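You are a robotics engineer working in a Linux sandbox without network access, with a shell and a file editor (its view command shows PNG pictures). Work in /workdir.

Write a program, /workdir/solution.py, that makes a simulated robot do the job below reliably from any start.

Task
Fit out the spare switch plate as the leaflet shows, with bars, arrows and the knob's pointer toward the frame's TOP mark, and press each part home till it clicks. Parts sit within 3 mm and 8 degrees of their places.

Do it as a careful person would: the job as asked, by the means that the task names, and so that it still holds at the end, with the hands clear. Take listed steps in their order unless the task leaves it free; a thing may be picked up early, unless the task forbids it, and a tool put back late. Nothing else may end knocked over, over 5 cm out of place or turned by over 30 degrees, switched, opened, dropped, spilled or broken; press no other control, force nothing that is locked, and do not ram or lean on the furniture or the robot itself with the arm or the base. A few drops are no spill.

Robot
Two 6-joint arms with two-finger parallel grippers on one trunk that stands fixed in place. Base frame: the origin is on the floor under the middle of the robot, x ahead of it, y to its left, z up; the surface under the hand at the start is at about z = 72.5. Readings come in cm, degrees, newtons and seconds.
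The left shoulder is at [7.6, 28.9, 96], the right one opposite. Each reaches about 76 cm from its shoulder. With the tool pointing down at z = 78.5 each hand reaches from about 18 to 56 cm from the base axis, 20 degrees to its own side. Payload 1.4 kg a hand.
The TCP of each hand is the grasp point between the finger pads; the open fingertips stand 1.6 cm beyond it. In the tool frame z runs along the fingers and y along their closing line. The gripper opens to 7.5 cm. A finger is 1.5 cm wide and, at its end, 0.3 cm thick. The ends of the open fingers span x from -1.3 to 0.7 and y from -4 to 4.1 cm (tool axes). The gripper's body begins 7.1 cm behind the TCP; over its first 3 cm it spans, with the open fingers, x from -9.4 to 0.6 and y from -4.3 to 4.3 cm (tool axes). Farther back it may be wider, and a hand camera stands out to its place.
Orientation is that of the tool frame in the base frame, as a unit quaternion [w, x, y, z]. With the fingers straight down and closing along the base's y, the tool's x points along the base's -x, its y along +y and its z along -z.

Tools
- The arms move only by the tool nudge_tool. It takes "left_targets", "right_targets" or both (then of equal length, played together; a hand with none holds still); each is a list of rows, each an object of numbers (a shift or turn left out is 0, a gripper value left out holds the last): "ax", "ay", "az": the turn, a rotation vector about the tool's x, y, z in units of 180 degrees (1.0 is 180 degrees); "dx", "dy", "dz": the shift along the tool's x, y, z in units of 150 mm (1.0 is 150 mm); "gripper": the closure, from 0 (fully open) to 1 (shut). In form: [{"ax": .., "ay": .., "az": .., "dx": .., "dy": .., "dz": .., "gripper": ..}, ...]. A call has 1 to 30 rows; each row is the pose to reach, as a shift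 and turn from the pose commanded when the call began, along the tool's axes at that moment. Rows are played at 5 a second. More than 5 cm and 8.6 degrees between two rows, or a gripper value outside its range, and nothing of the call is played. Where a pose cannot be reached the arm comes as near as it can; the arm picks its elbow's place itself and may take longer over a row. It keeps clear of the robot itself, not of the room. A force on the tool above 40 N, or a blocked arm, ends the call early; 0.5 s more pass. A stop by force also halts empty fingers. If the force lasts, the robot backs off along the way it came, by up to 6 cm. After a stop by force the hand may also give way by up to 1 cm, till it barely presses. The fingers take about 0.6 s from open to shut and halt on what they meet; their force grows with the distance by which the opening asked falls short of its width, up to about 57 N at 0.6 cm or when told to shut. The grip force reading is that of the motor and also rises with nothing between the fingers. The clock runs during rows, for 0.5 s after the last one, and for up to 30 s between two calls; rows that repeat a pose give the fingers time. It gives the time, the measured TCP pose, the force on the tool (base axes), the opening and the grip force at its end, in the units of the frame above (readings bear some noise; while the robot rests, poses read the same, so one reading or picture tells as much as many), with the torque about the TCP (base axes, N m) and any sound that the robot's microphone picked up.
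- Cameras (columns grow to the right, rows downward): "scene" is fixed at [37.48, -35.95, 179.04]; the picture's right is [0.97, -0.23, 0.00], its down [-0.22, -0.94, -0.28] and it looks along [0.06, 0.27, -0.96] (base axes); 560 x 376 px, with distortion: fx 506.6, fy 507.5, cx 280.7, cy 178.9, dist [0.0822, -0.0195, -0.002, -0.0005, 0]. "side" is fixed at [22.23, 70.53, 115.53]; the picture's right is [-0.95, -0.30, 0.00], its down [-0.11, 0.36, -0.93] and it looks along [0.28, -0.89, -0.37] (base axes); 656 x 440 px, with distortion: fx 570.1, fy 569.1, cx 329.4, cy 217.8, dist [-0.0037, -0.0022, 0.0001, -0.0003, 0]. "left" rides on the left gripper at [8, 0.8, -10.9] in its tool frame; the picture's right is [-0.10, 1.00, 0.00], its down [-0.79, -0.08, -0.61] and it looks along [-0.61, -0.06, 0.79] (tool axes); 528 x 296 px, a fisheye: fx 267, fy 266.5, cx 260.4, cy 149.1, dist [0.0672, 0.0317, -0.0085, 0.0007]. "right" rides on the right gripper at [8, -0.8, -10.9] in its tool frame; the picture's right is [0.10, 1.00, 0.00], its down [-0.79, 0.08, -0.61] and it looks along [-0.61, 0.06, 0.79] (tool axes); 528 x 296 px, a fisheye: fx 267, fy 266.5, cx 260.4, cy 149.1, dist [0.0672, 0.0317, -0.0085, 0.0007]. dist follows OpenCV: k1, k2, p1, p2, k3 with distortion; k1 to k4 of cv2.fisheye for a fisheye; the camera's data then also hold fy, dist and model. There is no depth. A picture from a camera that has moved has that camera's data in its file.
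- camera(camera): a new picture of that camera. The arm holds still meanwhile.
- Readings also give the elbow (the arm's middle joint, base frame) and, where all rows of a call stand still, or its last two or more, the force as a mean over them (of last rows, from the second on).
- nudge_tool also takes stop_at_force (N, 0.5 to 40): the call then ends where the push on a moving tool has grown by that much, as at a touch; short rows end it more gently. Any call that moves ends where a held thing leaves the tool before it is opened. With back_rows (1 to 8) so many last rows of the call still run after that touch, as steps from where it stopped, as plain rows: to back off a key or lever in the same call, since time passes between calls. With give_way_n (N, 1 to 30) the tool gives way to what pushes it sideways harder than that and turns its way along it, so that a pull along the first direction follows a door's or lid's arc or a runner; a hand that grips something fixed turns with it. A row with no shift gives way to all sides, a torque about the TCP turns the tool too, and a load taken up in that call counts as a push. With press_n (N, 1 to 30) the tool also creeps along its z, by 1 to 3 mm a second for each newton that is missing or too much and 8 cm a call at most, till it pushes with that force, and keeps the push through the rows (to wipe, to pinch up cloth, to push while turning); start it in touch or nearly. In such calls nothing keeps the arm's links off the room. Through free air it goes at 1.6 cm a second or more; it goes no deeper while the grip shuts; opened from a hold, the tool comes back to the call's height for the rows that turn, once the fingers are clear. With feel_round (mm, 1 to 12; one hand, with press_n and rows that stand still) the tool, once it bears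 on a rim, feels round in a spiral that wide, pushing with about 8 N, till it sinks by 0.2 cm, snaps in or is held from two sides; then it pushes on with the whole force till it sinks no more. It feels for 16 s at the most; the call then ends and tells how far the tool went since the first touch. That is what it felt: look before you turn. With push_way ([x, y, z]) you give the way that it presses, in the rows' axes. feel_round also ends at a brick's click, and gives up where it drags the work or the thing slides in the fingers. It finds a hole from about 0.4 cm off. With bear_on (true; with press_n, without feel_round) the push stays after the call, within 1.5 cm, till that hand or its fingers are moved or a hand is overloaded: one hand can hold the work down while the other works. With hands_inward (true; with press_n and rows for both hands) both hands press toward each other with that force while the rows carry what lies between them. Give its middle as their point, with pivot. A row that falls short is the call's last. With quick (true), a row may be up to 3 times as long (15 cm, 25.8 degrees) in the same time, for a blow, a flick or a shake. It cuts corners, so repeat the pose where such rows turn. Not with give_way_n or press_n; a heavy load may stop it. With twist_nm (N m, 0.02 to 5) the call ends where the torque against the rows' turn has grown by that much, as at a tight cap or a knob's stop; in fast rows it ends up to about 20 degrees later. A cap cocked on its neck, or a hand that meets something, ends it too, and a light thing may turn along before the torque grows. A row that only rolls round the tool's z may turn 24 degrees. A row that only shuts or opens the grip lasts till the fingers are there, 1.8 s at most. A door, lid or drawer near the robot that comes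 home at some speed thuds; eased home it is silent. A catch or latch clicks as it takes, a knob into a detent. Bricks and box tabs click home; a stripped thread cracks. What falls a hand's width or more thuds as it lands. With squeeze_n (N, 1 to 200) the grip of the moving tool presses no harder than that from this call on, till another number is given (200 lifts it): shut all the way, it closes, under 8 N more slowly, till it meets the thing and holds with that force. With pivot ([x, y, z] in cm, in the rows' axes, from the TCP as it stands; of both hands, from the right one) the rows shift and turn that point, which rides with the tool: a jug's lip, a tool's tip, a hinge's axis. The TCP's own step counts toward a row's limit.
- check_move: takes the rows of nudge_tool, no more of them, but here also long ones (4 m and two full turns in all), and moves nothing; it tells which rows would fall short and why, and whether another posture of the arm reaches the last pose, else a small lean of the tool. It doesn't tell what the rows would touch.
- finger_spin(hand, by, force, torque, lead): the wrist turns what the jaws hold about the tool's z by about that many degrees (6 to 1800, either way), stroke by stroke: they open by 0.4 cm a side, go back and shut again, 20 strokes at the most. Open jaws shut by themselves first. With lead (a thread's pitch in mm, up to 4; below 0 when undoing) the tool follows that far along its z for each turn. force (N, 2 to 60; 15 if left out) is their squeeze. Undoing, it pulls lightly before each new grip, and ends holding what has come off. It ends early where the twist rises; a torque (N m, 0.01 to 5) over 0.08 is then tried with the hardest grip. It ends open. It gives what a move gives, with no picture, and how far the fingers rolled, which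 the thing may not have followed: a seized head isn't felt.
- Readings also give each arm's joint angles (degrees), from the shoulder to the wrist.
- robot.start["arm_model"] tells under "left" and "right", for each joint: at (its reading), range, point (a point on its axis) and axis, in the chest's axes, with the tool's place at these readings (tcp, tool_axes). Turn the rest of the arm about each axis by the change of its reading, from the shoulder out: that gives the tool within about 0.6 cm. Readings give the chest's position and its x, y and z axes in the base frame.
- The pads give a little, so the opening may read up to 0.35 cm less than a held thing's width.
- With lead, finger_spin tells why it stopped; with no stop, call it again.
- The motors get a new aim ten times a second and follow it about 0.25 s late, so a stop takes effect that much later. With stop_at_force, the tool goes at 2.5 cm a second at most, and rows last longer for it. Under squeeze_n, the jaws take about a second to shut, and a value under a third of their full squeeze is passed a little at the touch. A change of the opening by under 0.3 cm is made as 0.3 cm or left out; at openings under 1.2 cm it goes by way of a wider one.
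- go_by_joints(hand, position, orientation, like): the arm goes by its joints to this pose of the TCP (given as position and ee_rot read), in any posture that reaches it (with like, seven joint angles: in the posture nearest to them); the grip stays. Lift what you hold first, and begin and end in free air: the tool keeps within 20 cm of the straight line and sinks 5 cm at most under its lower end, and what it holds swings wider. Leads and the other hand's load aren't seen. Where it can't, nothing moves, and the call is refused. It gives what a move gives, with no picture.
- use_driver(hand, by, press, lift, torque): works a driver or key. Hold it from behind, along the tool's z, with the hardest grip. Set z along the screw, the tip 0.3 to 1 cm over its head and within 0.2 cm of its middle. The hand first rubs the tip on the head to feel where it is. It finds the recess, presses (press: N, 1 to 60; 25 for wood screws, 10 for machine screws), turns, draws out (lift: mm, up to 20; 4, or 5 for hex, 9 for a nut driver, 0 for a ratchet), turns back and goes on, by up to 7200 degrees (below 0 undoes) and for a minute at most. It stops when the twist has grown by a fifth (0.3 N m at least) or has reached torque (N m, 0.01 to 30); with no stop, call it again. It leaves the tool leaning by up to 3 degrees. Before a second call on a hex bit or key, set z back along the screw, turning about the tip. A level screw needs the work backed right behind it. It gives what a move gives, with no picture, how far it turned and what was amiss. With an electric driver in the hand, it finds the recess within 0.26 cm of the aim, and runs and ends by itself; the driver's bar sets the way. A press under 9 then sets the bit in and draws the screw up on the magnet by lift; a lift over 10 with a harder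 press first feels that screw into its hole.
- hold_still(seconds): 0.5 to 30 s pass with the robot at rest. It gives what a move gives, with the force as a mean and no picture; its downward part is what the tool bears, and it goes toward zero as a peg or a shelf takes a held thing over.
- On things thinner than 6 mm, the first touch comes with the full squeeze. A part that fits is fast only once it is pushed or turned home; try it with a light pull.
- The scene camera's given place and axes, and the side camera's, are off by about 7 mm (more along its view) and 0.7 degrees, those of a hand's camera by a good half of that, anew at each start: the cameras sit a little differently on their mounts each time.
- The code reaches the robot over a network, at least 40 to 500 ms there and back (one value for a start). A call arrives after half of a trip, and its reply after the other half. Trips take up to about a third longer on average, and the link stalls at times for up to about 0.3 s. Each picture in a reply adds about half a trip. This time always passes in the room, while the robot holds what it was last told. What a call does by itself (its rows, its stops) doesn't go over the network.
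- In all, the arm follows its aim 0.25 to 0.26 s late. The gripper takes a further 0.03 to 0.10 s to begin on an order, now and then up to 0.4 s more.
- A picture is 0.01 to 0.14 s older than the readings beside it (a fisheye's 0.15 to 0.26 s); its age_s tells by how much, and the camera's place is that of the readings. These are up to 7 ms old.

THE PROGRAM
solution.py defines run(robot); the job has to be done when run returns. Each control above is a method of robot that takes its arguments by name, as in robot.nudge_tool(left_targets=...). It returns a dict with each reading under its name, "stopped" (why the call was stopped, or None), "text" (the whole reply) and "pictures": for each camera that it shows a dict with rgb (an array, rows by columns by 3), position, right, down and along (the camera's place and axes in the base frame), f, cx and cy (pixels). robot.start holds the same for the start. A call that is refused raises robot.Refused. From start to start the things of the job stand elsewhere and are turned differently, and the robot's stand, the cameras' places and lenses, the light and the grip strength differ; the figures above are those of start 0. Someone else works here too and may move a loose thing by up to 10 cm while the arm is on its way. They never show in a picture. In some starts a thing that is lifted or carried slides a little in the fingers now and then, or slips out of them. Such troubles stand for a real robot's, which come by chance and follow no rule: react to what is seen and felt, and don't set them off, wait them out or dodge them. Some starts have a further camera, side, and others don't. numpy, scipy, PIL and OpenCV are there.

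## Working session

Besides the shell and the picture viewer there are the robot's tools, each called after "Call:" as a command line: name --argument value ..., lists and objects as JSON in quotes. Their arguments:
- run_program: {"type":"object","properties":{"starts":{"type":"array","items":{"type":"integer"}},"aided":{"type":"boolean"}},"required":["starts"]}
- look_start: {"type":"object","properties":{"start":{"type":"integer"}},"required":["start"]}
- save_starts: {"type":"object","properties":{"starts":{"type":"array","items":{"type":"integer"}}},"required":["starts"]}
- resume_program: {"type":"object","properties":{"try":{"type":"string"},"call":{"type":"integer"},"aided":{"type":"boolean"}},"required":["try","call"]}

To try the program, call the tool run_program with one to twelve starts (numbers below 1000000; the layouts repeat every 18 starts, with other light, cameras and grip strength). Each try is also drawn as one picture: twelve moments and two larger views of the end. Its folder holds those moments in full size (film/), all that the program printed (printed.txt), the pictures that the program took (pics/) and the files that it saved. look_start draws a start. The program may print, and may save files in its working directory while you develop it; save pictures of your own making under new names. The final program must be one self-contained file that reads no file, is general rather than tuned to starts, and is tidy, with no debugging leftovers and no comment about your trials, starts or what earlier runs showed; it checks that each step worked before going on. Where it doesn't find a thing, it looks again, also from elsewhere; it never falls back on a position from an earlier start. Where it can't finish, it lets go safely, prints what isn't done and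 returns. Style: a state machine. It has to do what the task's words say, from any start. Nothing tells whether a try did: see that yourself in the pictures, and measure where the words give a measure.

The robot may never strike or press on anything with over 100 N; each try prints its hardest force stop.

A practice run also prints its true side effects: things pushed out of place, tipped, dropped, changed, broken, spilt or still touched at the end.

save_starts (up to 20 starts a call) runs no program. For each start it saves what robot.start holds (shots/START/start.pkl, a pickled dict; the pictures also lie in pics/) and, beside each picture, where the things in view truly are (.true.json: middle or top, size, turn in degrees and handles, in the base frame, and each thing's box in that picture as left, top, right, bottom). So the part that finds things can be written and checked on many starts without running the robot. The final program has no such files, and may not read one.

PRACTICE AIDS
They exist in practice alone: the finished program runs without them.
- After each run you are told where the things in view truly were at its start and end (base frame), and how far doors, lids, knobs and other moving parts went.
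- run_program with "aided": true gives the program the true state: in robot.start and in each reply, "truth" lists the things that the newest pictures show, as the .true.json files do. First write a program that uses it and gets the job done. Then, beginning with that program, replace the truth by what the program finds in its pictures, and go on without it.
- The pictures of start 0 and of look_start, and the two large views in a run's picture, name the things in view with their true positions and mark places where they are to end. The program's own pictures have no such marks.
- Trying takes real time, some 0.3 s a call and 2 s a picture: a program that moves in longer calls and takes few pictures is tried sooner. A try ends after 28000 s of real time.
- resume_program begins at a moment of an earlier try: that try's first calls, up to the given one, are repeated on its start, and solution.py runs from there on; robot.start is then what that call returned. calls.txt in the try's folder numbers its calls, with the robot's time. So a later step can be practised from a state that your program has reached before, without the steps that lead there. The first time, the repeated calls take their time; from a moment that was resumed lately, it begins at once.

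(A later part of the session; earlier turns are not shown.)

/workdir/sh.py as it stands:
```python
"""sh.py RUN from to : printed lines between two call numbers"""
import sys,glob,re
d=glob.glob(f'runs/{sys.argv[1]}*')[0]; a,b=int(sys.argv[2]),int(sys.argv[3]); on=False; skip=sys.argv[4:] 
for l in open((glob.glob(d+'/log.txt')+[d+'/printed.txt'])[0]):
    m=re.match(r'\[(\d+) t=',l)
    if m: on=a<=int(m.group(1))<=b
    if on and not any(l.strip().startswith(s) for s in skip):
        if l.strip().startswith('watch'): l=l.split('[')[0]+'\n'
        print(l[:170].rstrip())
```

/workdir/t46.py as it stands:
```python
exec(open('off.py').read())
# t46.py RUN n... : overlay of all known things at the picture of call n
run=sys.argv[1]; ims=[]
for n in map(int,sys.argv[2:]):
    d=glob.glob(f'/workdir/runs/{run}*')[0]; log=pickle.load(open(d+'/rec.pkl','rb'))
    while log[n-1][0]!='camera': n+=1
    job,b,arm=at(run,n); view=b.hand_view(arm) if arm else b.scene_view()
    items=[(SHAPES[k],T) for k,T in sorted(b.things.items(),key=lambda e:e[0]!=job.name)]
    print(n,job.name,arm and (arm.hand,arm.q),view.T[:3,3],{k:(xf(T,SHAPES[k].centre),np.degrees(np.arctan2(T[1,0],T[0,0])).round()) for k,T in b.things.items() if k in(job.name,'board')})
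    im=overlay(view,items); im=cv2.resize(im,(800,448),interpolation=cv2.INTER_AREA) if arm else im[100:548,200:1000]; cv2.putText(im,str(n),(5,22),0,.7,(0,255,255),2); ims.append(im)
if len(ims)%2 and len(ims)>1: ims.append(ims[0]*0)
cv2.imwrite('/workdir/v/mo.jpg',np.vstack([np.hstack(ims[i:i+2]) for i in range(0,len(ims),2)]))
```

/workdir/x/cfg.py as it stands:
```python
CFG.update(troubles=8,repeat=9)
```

View /workdir/v/mo.jpg

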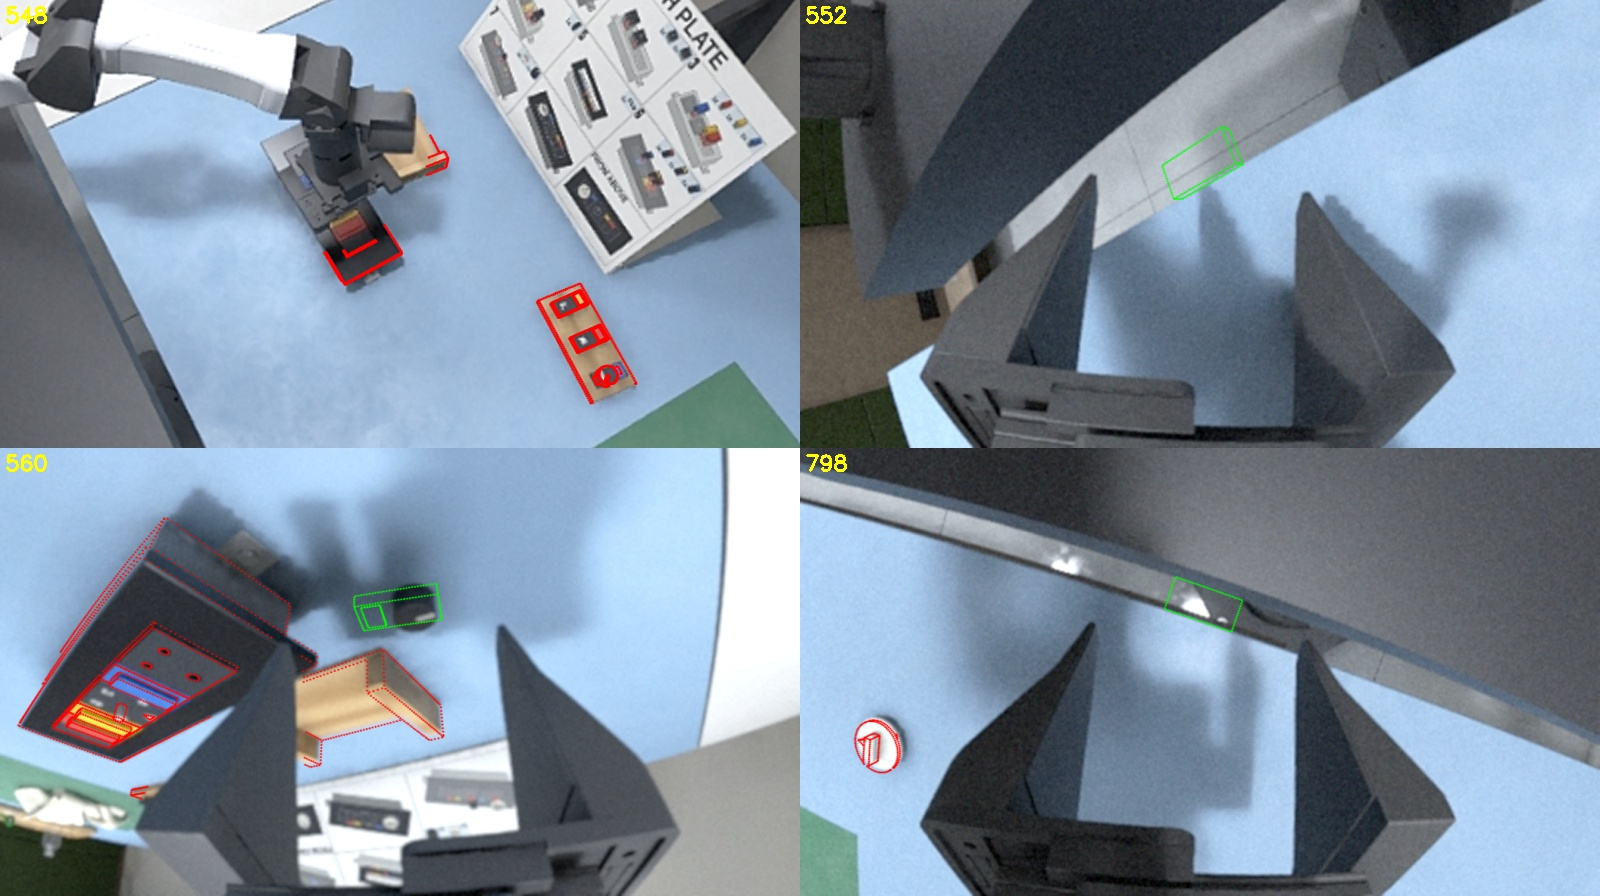

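```bash
cd /workdir; python3 sh.py 041_start57 530 950 | grep -v "settle\|bearing\|watch\|press \|in line\|recheck" | cut -c1-200 | head -120
```

```text
[535 t=1036 cpu=74] blue rocker carry
    held [0.45, 0.46] [-0.    0.05 -0.01  0.23  0.1  -0.37] 2.01
    held [0.5, 0.51] [-0.01  0.   -0.01  0.11 -0.03  0.02] 2.01
[541 t=1047 cpu=75] blue rocker set_down
[546 t=1055 cpu=75] blue rocker look
    observe blue rocker [('blue rocker', 0.9, 0.93), ('blue rocker', 0.9, 0.93)]
    around [('frame', 0.92, 75), ('cover', 0.42, 160)]
    camera [-0.06 -0.07 -0.18 -0.28  0.18 -0.02]
[549 t=1058 cpu=76] blue rocker grasp
    pick left 4.4 [-53.31  47.75  95.75  38.53   8.43 100.29] [-0.03 -0.    0.34] [ 0.13  0.   -0.99]
    observe blue rocker [('blue rocker', 0.83, 0.85)]
    around [('frame', 0.0, 0), ('cover', 0.0, 0)]
    camera [ 0.02 -0.04  0.14 -0.12 -0.1  -0.  ]
    gripped [0.03 0.12 0.05] 4.29
[565 t=1098 cpu=76] blue rocker carry
    held [0.89, 0.88] [-0.06 -0.03  0.03  0.24  2.5  -0.17] 4.29
    held [0.61, 0.59] [ 0.    0.02 -0.01  0.64 -0.37  0.48] 4.29
[571 t=1110 cpu=77] blue rocker gauge
    seen [-0.38 -0.25  0.5   0.47 -0.4   0.35] [-2.5, 0.8, 1.2]
[585 t=1139 cpu=79] blue rocker insert
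    hover [-0.1   0.09 -0.05 -0.07  0.17 -0.01]
    on [-0.33 -0.16  0.45  5.16 -9.06  0.2 ] [1.1, 0.0, 1.1]
    seen [ 0.01  0.14  0.13 -1.32  0.57 -0.34] [6.9, -1.2, 2.8]
[600 t=1168 cpu=82] blue rocker press
    tips left [ -20.71   68.44   41.9    69.15   -6.02 -110.22]
    inspect blue rocker 0.7 0.71 123 [ 0.   -0.01  0.22 -0.13 -0.65  0.1 ]
    ODD 610 {'heard': 'snap'}
[612 t=1188 cpu=84] blue rocker check
    inspect blue rocker 0.64 0.64 129 [-0.    0.    0.15 -0.24  0.53 -0.26]
[615 t=1192 cpu=86] blue rocker choose
[615 t=1192 cpu=86] yellow rocker survey
[617 t=1196 cpu=86] yellow rocker look
    observe yellow rocker [('yellow rocker', 0.97, 0.98), ('yellow rocker', 0.98, 0.99)]
    around [('board', 0.86, 229), ('red rocker', 0.96, 119)]
    camera [ 0.1   0.06  0.04  0.39 -0.34 -0.02]
[622 t=1211 cpu=87] yellow rocker grasp
    pick right 2.1 [ 5.89 76.09 32.63 46.78 -2.98  9.61] [ 0.   -1.2   0.38] [ 0.    0.38 -0.92]
    observe yellow rocker [('yellow rocker', 0.96, 0.96)]
    around [('board', 0.36, 247), ('red rocker', 0.88, 182)]
    camera [-0.09  0.02  0.    0.14  0.28  0.01]
yellow rocker: the fingers do not get round it
[651 t=1271 cpu=88] yellow rocker recover
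[652 t=1272 cpu=88] yellow rocker survey
[654 t=1274 cpu=88] yellow rocker look
    observe yellow rocker [('yellow rocker', 0.92, 0.93), ('yellow rocker', 0.95, 0.95)]
    around [('board', 0.83, 249), ('red rocker', 0.6, 57)]
    camera [ 0.09  0.04 -0.03  0.36 -0.35 -0.02]
[657 t=1278 cpu=89] yellow rocker grasp
    pick right 4.4 [ -6.42  74.8   45.94  43.6   28.96 114.68] [-0.03  0.    0.35] [-0.5   0.   -0.87]
    observe yellow rocker [('yellow rocker', 0.99, 0.98)]
    around [('board', 0.73, 85), ('red rocker', 0.52, 179)]
    camera [ 0.02  0.01  0.11  0.11 -0.2   0.04]
    gripped [-0.13 -0.03  0.15] 4.71
yellow rocker: the fingers did not shut on it as they should
[669 t=1305 cpu=90] yellow rocker recover
[670 t=1307 cpu=90] yellow rocker survey
[672 t=1308 cpu=90] yellow rocker look
    observe yellow rocker [('yellow rocker', 0.98, 1.0), ('yellow rocker', 0.98, 1.0)]
    around [('board', 0.85, 248), ('red rocker', 0.43, 72)]
    camera [ 0.08  0.06 -0.    0.4  -0.28 -0.05]
[675 t=1315 cpu=91] yellow rocker grasp
    pick right 4.4 [ -6.24  74.99  45.51  43.99  29.08 114.46] [-0.03  0.    0.35] [-0.5   0.   -0.87]
    observe yellow rocker [('yellow rocker', 1.01, 0.99)]
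    around [('board', 0.63, 84), ('red rocker', 0.72, 180)]
    camera [ 0.03  0.02  0.2   0.04 -0.38  0.08]
    gripped [-0.17 -0.07  0.05] 4.74
yellow rocker: the fingers did not shut on it as they should
[692 t=1354 cpu=91] yellow rocker recover
[693 t=1355 cpu=91] yellow rocker survey
[695 t=1357 cpu=92] yellow rocker look
    observe yellow rocker [('yellow rocker', 0.88, 0.91), ('yellow rocker', 0.89, 0.92)]
    around [('board', 0.85, 239), ('red rocker', 0.95, 81)]
    camera [ 0.05  0.06  0.    0.37 -0.16 -0.02]
[698 t=1364 cpu=92] yellow rocker grasp
    pick right 2.1 [ 6.03 76.94 30.84 47.66 -3.32 10.21] [ 0.   -1.2   0.38] [ 0.    0.38 -0.92]
    observe yellow rocker [('yellow rocker', 0.97, 0.96)]
    around [('board', 0.89, 230), ('red rocker', 0.94, 186)]
    camera [ 0.02  0.05 -0.02  0.21 -0.08 -0.03]
    gripped [-0.41  0.01 -0.18] 2.04
[731 t=1430 cpu=93] yellow rocker carry
    held [0.53, 0.62] [-0.03  0.03 -0.05 -0.16 -2.32 -0.09] 2.04
    held [0.56, 0.58] [-0.1   0.03 -0.03  0.16  1.93  0.12] 2.04
[737 t=1439 cpu=94] yellow rocker gauge
    seen [-0.37 -0.2   0.34  0.42 -0.08 -0.32] [-0.2, -0.4, 0.6]
[747 t=1457 cpu=95] yellow rocker insert
    hover [-0.19  0.13  0.2   0.16  0.37  0.25]
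    on [-0.46 -0.42  0.61  4.78 -8.69  0.28] [4.5, 3.9, 1.0]
    seen [0.23 0.95 0.44 1.08 0.5  0.09] [-2.1, -0.6, 2.7]
[759 t=1479 cpu=97] yellow rocker carry
    held [0.75, 0.76] [ 0.01  0.01  0.    0.15 -0.01  0.02] 2.01
    held [0.52, 0.55] [ 0.1  -0.    0.03  0.35 -2.05  0.05] 2.01
[764 t=1486 cpu=98] yellow rocker set_down
[769 t=1494 cpu=98] yellow rocker look
    observe yellow rocker [('yellow rocker', 0.9, 0.92), ('yellow rocker', 0.9, 0.92)]
    around [('frame', 0.98, 46), ('cover', 1.0, 48)]
    camera [-0.06 -0.08 -0.16 -0.31  0.2  -0.04]
[773 t=1498 cpu=98] yellow rocker grasp
    pick right 4.4 [ 46.08  37.28 113.27   4.53   8.23 -16.93] [-0.1  -0.    0.38] [-0.38 -0.   -0.92]
    observe yellow rocker [('yellow rocker', 0.88, 0.97)]
    around [('frame', 0.5, 148), ('cover', 0.8, 249)]
    camera [ 0.03 -0.12 -0.13 -0.43 -0.33 -0.01]
    gripped [0.08 0.1  0.15] 4.29
[786 t=1526 cpu=99] yellow rocker carry
    held [0.76, 0.76] [0.08 0.01 0.06 0.   0.13 0.28] 4.26
    held [0.55, 0.54] [-0.01 -0.01  0.01 -0.22  0.28 -0.37] 4.26
[794 t=1538 cpu=100] yellow rocker gauge
    seen [-0.32 -0.24  0.27  0.41  0.18 -0.14] [2.9, 1.7, 2.9]
[806 t=1559 cpu=101] yellow rocker insert
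    hover [-0.06  0.01  0.13  0.32 -0.15  0.02]
    on [-0.28 -0.47  0.39  4.59 -9.16  0.19] [-11.3, -7.0, 2.0]
    seen [ 0.09  0.12  0.23 -0.7   0.95  0.37] [5.6, 3.8, 3.2]
[820 t=1586 cpu=104] yellow rocker press
    tips right [ 29.82  63.97  47.59  49.35  20.37 -49.23]
    inspect yellow rocker 0.52 0.68 149 [ 0.01  0.02  0.27 -1.42 -0.79  0.11]
    ODD 829 {'heard': 'snap'}
[831 t=1606 cpu=106] yellow rocker check
    inspect yellow rocker 0.68 0.84 119 [ 0.01  0.02 -0.03 -0.17 -0.94 -0.11]
[834 t=1610 cpu=108] yellow rocker choose
[834 t=1610 cpu=108] red rocker survey
[836 t=1614 cpu=108] red rocker look
```

```bash
cd /workdir; python3 sh.py 041_start57 834 960 | grep -v "bearing\|watch\|press \|in line" | cut -c1-200 | head -60; python3 sh.py 041_start57 622 651 | grep settle; python3 t46.py 041_start57 664 666 848 850 868 880
```

```text
[834 t=1610 cpu=108] yellow rocker choose
[834 t=1610 cpu=108] red rocker survey
    recheck knob:0.81/0.01
[836 t=1614 cpu=108] red rocker look
    observe red rocker [('red rocker', 0.75, 0.8), ('red rocker', 0.74, 0.8)]
    around [('board', 0.5, 252)]
    camera [ 0.04  0.04  0.07  0.18 -0.16  0.01]
[839 t=1619 cpu=109] red rocker grasp
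    pick right 4.4 [-12.27  76.93  41.42  49.04  30.44 108.2 ] [-0.03  0.    0.35] [-0.5   0.   -0.87]
    settle [0.08 0.11 0.15]
    observe red rocker [('red rocker', 0.94, 1.0)]
    around [('board', 0.14, 219)]
    camera [-0.03  0.01 -0.24 -0.04  0.31 -0.  ]
    settle [-0.2  -0.04 -0.26]
    settle [ 0.14 -0.03  0.1 ]
    gripped [-0.    0.08  0.13] 3.54
red rocker: the fingers did not shut on it as they should
[853 t=1652 cpu=110] red rocker recover
[854 t=1653 cpu=110] red rocker survey
    recheck knob:0.73/0.02 guard:0.86/0.29 rest:0.94/0.14
[856 t=1655 cpu=110] red rocker look
    observe red rocker [('red rocker', 0.85, 0.86), ('red rocker', 0.8, 0.81)]
    around [('board', 0.63, 267)]
    camera [-0.01 -0.08  0.06 -0.22  0.02 -0.08]
[859 t=1661 cpu=110] red rocker grasp
    pick right 4.4 [ -4.42  75.54  36.9   42.2   33.12 -52.79] [-0.13 -0.    0.41] [-0.61 -0.   -0.79]
    settle [0.25 0.03 0.35]
    observe red rocker [('red rocker', 0.62, 0.84)]
    around [('board', 0.22, 166)]
    camera [ 0.13 -0.05  0.31 -0.17 -0.47 -0.02]
    settle [ 0.08 -0.07  0.04]
    settle [-0.16 -0.01  0.08]
    gripped [ 0.04  0.12 -0.13] 4.74
red rocker: the fingers did not shut on it as they should
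[876 t=1696 cpu=111] red rocker recover
[877 t=1698 cpu=111] red rocker survey
    recheck knob:0.76/0.01 guard:0.86/0.29 rest:0.94/0.15
[879 t=1700 cpu=111] red rocker look
    observe red rocker [('red rocker', 0.13, 0.33), ('red rocker', 0.23, 0.46)]
[882 t=1705 cpu=112] red rocker sweep
red rocker: it is not to be found
[938 t=1804 cpu=114] red rocker recover
[938 t=1804 cpu=114] red rocker survey
    recheck board:0.48/0.77 board:0.49/0.78 knob:0.75/0.01 knob:0.77/0.0
    red rocker 0.6067695357813826
[943 t=1810 cpu=115] red rocker look
    observe red rocker [('red rocker', -0.01, 0.37), ('red rocker', 0.08, 0.33)]
[946 t=1819 cpu=115] red rocker survey
    recheck board:0.46/0.77 knob:0.72/0.01 knob:0.78/0.0 guard:0.85/0.29
    red rocker 0.573469492104449
[951 t=1830 cpu=116] red rocker look
    observe red rocker [('red rocker', 0.05, 0.32), ('red rocker', 0.09, 0.37)]
[955 t=1839 cpu=117] red rocker survey
    recheck board:0.36/0.58 board:0.48/0.76 knob:0.75/0.0 knob:0.75/0.0
    settle [-0.07 -0.07 -0.03]
    settle [0.17 0.07 0.22]
    settle [ 0.03 -0.03  0.41]
    settle [-0.06  0.01 -0.13]
    settle [-0.06  0.   -0.38]
    settle [0.17 0.05 0.51]
    settle [-0.39 -0.01 -0.92]
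667 yellow rocker ('right', array([ -6.75,  74.48,  46.49,  43.66,  29.51, 113.75])) [ 65.45 -24.56  88.42] {'board': (array([ 65.35, -30.65,  73.55]), np.float64(-98.0)), 'yellow rocker': (array([ 66.11, -25.54,  74.56]), np.float64(-98.0))}
667 yellow rocker ('right', array([ -6.75,  74.48,  46.49,  43.66,  29.51, 113.75])) [ 65.45 -24.56  88.42] {'board': (array([ 65.35, -30.65,  73.55]), np.float64(-98.0)), 'yellow rocker': (array([ 66.11, -25.54,  74.56]), np.float64(-98.0))}
851 red rocker ('right', array([-12.36,  74.96,  44.93,  46.96,  30.26, 108.93])) [ 64.59 -29.86  88.58] {'board': (array([ 65.74, -30.63,  73.55]), np.float64(-99.0)), 'red rocker': (array([ 65.1 , -30.92,  74.56]), np.float64(-98.0))}
851 red rocker ('right', array([-12.36,  74.96,  44.93,  46.96,  30.26, 108.93])) [ 64.59 -29.86  88.58] {'board': (array([ 65.74, -30.63,  73.55]), np.float64(-99.0)), 'red rocker': (array([ 65.1 , -30.92,  74.56]), np.float64(-98.0))}
871 red rocker ('right', array([ -4.02,  79.64,  29.16,  46.32,  32.92, -52.47])) [ 59.26 -39.51  78.85] {'board': (array([ 65.74, -30.63,  73.55]), np.float64(-99.0)), 'red rocker': (array([ 66.2 , -29.15,  74.56]), np.float64(-105.0))}
882 red rocker ('right', array([ 16.81,  73.96,  45.26,  39.02, -43.47, -57.77])) [ 55.45 -28.38  90.08] {'board': (array([ 65.74, -30.63,  73.55]), np.float64(-99.0)), 'red rocker': (array([ 66.84, -28.83,  74.56]), np.float64(-106.0))}
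```

View /workdir/v/mo.jpg

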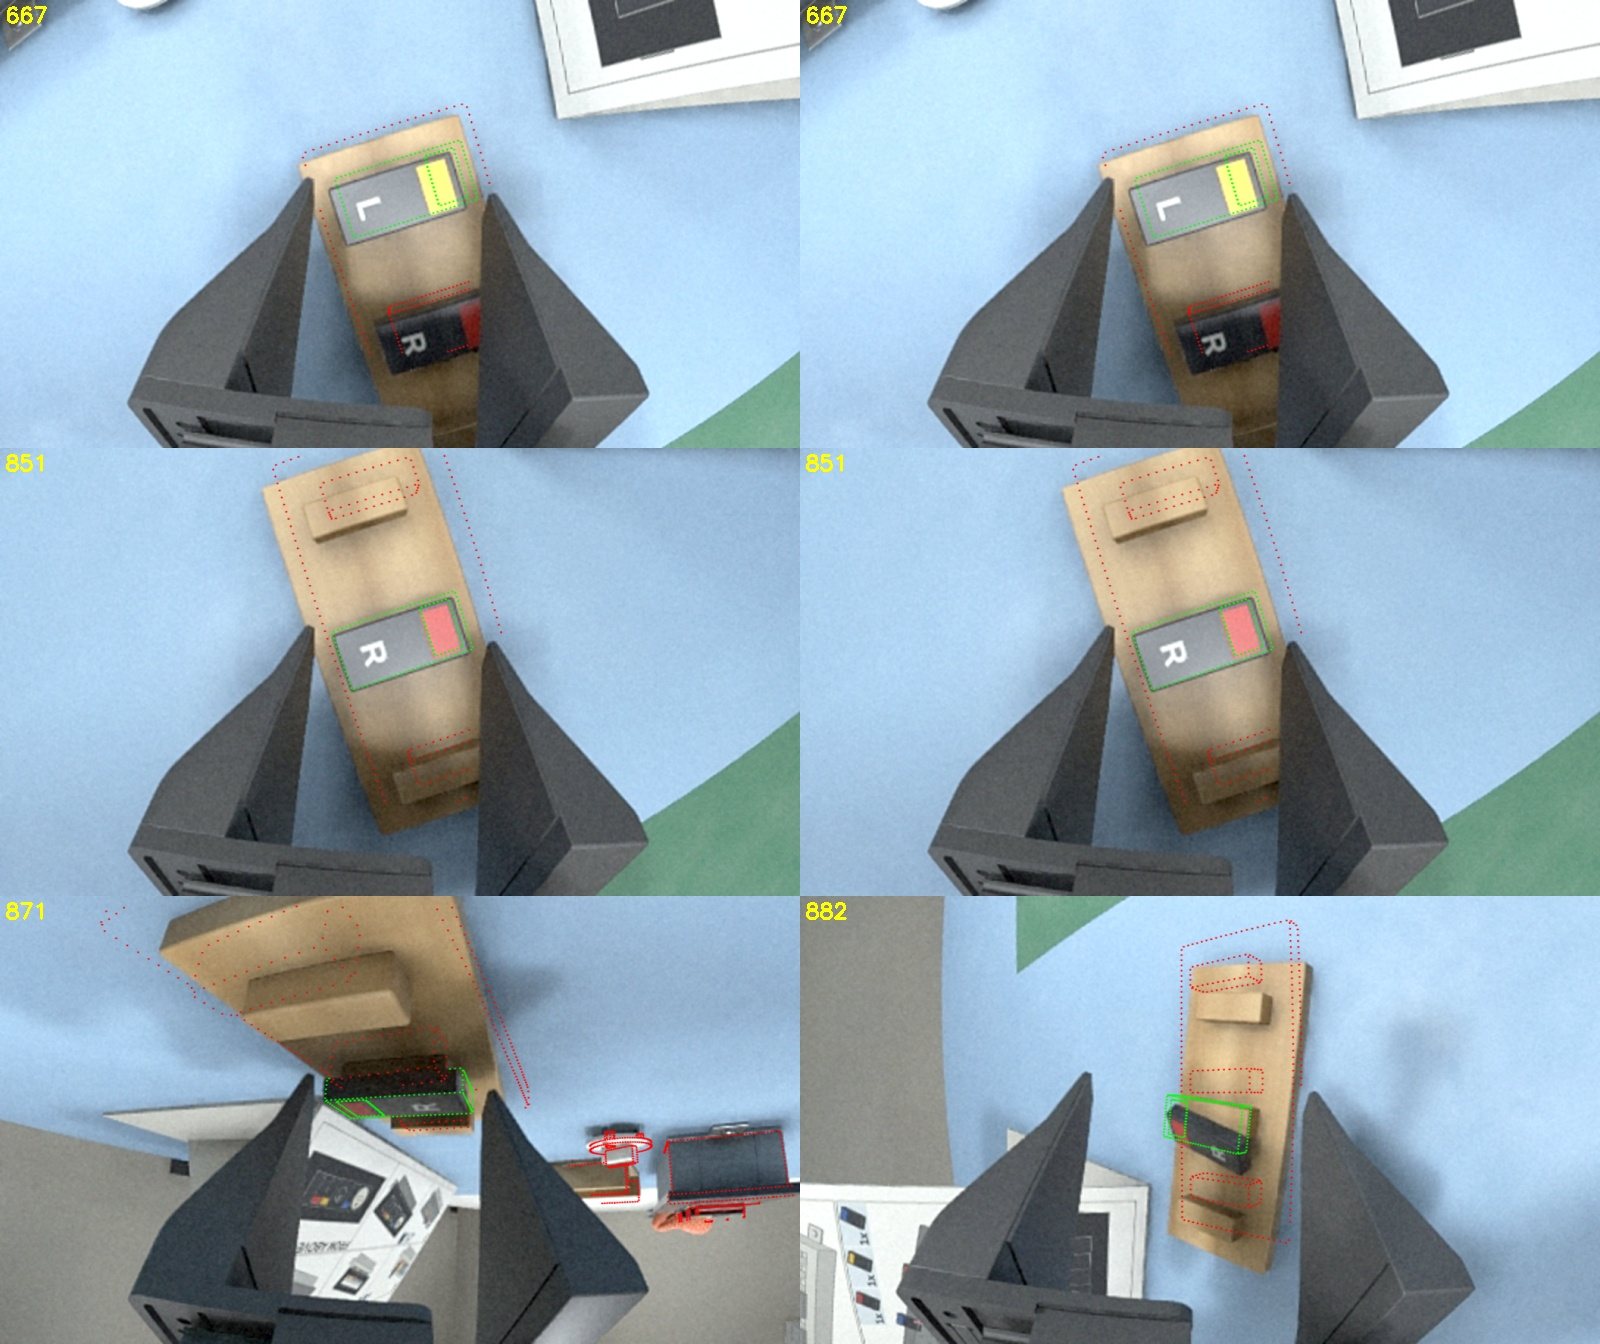

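```bash
cd /workdir; cat src/p2.py | sed -n 95,241p
```

```text
        return offsets[4:-4], np.linalg.norm(slope[:, 4:-4], axis=2)

    def ridges(self):
        """For eight directions, how clearly each pixel lies on an edge that faces that way."""
        smooth = cv2.GaussianBlur(self.image, (0, 0), 0.9)
        du, dv = [cv2.Sobel(smooth, -1, *order, scale=0.125) for order in ((1, 0), (0, 1))]
        steep = np.array([np.linalg.norm(np.cos(a) * du + np.sin(a) * dv, axis=2) for a in np.arange(8) * np.pi / 8])
        clear = np.maximum(steep - 2 * np.roll(steep, 4, axis=0) - 1, 0) / (cv2.dilate(steep.max(0), np.ones((3, 3))) + 4)
        return np.array([cv2.GaussianBlur(layer, (0, 0), 1.0) for layer in clear]) * (self.hidden == 0)

    def edges(self, pixels, normals, reach):
        """Offset and strength of the likeliest edge along each normal."""
        offsets, steep = self.slopes(pixels, normals, reach)
        peak = (steep[:, 1:-1] >= steep[:, :-2]) & (steep[:, 1:-1] > steep[:, 2:])
        j = (peak * np.sqrt(steep[:, 1:-1]) * np.exp(-0.75 * (offsets[1:-1] / reach) ** 2)).argmax(1) + 1
        rows = np.arange(len(pixels))
        a, b, c = steep[rows, j - 1], steep[rows, j], steep[rows, j + 1]
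        found = peak[rows, j - 1]
        return offsets[j] + found * 0.25 * (a - c) / np.minimum(a - 2 * b + c, -1e-6), found * b


class Body:
    """A shape at a pose T. With a prior (information on a twist about a pivot) a fit may move it."""

    def __init__(self, shape, T, prior=None, pivot=None, held=False, measured=True):
        self.shape, self.T, self.prior, self.held, self.measured = shape, T, prior, held, measured
        self.start, self.pivot = T, pose(p=xf(T, shape.centre)) if pivot is None else pivot
        self.match, self.points = 0.0, 0

    def moved(self, T, angle=0):
        """The same body with the same prior at another pose, both turned about its z."""
        body = copy.copy(self)
        body.T, body.start = T @ turn('z', angle), self.start @ turn('z', angle)
        return body


def first_hits(scene, rays):
    """Distance, body, material and face normal that each ray meets in a list of (shape, pose in the camera)."""
    depth, body, solid = np.full(len(rays), 1e9), np.full(len(rays), -1), np.zeros(len(rays), int)
    material, normal = np.zeros(len(rays), int), np.zeros((len(rays), 3))
    for i, (shape, T) in enumerate(scene):
        centre = xf(T, shape.centre)
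        near = np.flatnonzero(centre @ centre - np.maximum(rays @ centre, 0) ** 2 < shape.radius ** 2)
        if len(near):
            t, k, n = shape.cast(inv(T)[:3, 3], rays[near] @ T[:3, :3])
            first = t < depth[near] - 1e-4
            near, k = near[first], k[first]
            depth[near], body[near], solid[near] = t[first], i, k
            material[near], normal[near] = shape.materials[k], n[first] @ T[:3, :3].T
    return depth, body, solid, material, normal


def visible_edges(view, scene, i, room=2.0):
    """Edge points of scene[i] that the picture shows clear of other edges, and the normals there."""
    shape, T = scene[i]
    facing = ((inv(T)[:3, 3] - shape.edge)[:, None] * shape.normals).sum(2) > 0
    index = np.flatnonzero(facing.any(1))
    X = xf(T, shape.edge[index])
    distance = np.linalg.norm(X, axis=1)
    pixels = view.project(X)
    along = view.project(X + 0.01 * shape.along[index] @ T[:3, :3].T) - pixels
    keep = view.shows(pixels) & (X[:, 2] > 1) & (np.linalg.norm(along, axis=1) > 0.002 * view.focal[0] / distance)
    index, distance, pixels, normals = index[keep], distance[keep], pixels[keep], unit(along[keep])[:, ::-1] * [-1, 1]
    if not len(index) or not shape.solids:
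        return index, normals
    offsets = np.array([-room, -0.15, 0.15, room])
    hits = first_hits(scene, view.rays((pixels + offsets[:, None, None] * normals).reshape(-1, 2)))
    depth, body, solid, material, normal = [hit.reshape((4, len(index)) + hit.shape[1:]) for hit in hits]
    pixel = distance / view.focal[0]

    def differ(a, b, parallel):
        step = np.abs(depth[a] - depth[b]) > 0.3 + 5 * pixel * abs(offsets[a] - offsets[b])
        bent = (normal[a] * normal[b]).sum(1) < parallel
        return (material[a] != material[b]) | (body[a] != body[b]) | ((body[a] >= 0) & (bent | step))

    own = (body == i) & (solid == shape.owner[index]) & (np.abs(depth - distance) < 0.1 + pixel)
    keep = (own[1] | own[2]) & differ(1, 2, 0.85) & (depth[1:3].min(0) > distance - 0.25 - pixel)
    keep &= ~differ(0, 1, 0.5) & ~differ(2, 3, 0.5)
    return index[keep], normals[keep]


def edge_rows(view, X, normals):
    """How far the edges at the points X (camera axes) move along their normals with a twist of these points."""
    here = view.project(X)
    g = np.stack([((view.project(X + 0.001 * e) - here) * normals).sum(1) for e in np.eye(3)], 1) / 0.001
    return np.c_[g, np.cross(X, g)]


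def adjoint(T):
    """Takes a twist about T's origin, in T's axes, to the axes in which T is given."""
    R, p = T[:3, :3], T[:3, 3]
    return np.block([[R, np.cross(p, R.T).T], [np.zeros((3, 3)), R]])


def fit(view, bodies, camera_prior=None, reaches=(5, 3, 2, 1.5), guess=None):
    """Moves the camera and the free bodies till their edges lie on the picture's. Held bodies ride with the camera.

    Each body is left with the share of its edges that were found. Returns what the picture tells of the camera's pose.
    """
    free = [body for body in bodies if body.prior is not None]
    start = view.T
    prior = np.zeros((6 + 6 * len(free),) * 2)
    for k, information in enumerate([1e10 * np.eye(6) if camera_prior is None else camera_prior] + [b.prior for b in free]):
        prior[6 * k:6 * k + 6, 6 * k:6 * k + 6] = information
    x = np.zeros(len(prior))
    if guess is not None:
        view.T, x[:6] = guess, between(start, guess)
    for k, body in enumerate(free, 1):
        x[6 * k:6 * k + 6] = between(body.pivot, body.T @ inv(body.start) @ body.pivot)

    def to_camera(body):
        return inv(start if body.held else view.T)

    for reach in reaches:
        scene = [(body.shape, to_camera(body) @ body.T) for body in bodies]
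        found = []
        for i, body in enumerate(bodies):
            body.match, body.points = 0.0, 0
            index, normals = visible_edges(view, scene, i) if body.measured else ([], [])
            if len(index) > 3:
                pixels = view.project(xf(scene[i][1], body.shape.edge[index]))
                offset, strength = view.edges(pixels, normals, reach)
                weight = np.clip((strength - 2.5) / 10, 0, 1) ** 2
                found.append((body, body.shape.edge[index], pixels + offset[:, None] * normals, normals, weight))
        for scale in (0.7 * reach, 0.4 * reach, 0.3 * reach):
            H, b = np.zeros_like(prior), np.zeros(len(x))
            for body, points, targets, normals, weight in found:
                X = xf(to_camera(body) @ body.T, points)
                error = ((targets - view.project(X)) * normals).sum(1)
                rows, J = edge_rows(view, X, normals), np.zeros((len(X), len(x)))
                if not body.held:
                    J[:, :6] = -rows
                w = weight / (1 + (error / scale) ** 2) ** 2 / 0.6 ** 2
                if body.prior is not None:
                    k = 6 + 6 * free.index(body)
                    J[:, k:k + 6] = rows @ adjoint(to_camera(body) @ body.pivot @ pose(p=x[k:k + 3]))
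                H, b = H + J.T @ (w[:, None] * J), b + J.T @ (w * error)
                body.match, body.points = np.mean((np.abs(error) < 0.8) & (weight > 0.01)), len(X)
            x += np.linalg.solve(H + prior, b - prior @ x)
            view.T = start @ twist(x[:6])
            for k, body in enumerate(free, 1):
                body.T = body.pivot @ twist(x[6 * k:6 * k + 6]) @ inv(body.pivot) @ body.start
    for body in bodies:
        if body.held:
            body.T = view.T @ inv(start) @ body.T
    return H[:6, :6] - H[:6, 6:] @ np.linalg.solve((H + prior)[6:, 6:], H[6:, :6])
```

```bash
cd /workdir; ls; wc -l src/*; cat go.sh build.sh; cat ed.py
```

```text
__pycache__
base0.py
build.sh
cam8.pkl
camposes.pkl
colstat.py
dev.py
devfit.py
e1.py
e2.py
ed.py
f1.py
f2.py
f3.py
finger.npy
fit_fingers.py
gb.pkl
gb.py
geo.py
go.sh
kin_test.py
ks.py
lag.py
lag2.py
layouts.pkl
leaf.py
mkframes.py
mo.py
mont.py
mont2.py
mounts.pkl
o1.txt
o2.txt
off.py
pics
pm.py
pr.py
runs
scenecam.pkl
sh.py
shots
show.py
sm.py
solution.py
src
start0
t1.py
t10.py
t11.py
t12.py
t13.py
t14.py
t15.py
t16.py
t17.py
t18.py
t19.py
t2.py
t20.py
t21.py
t22.py
t23.py
t24.py
t25.py
t26.py
t27.py
t28.py
t29.py
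t3.py
t30.py
t31.py
t32.py
t33.py
t34.py
t35.py
t36.py
t37.py
t38.py
t39.py
t4.py
t40.py
t41.py
t42.py
t43.py
t44.py
t45.py
t46.py
t5.py
t6.py
t7.py
t8.py
t9.py
tp.py
tq.py
v
x
   224 src/p1.py
   127 src/p1b.py
   241 src/p2.py
   101 src/p3.py
   213 src/p4.py
   176 src/p5.py
   270 src/p5b.py
   297 src/p6.py
   348 src/p7.py
  1997 total
#!/bin/bash
# go.sh "python dict items for CFG"
cd /workdir; echo "CFG.update($1)" > x/cfg.py; ./build.sh x/rec.py x/cfg.py; date
#!/bin/bash
# build.sh [extra files]: solution.py = src/p*.py + extras
cd /workdir; cat $(ls src/p*.py | LC_ALL=C sort) "$@" > solution.py; python3 -m py_compile solution.py && wc -l solution.py
def sub(f,a,b,n=1):
    f='/workdir/src/'+f+'.py'; s=open(f).read(); assert s.count(a)>=1,(f,a); open(f,'w').write(s.replace(a,b) if n==0 else s.replace(a,b,n))
def swap(f,a,b,new):
    """replace from the start of a up to (not including) b"""
    f='/workdir/src/'+f+'.py'; s=open(f).read(); i=s.index(a); j=s.index(b,i+1) if b else len(s); open(f,'w').write(s[:i]+new+s[j:])
```

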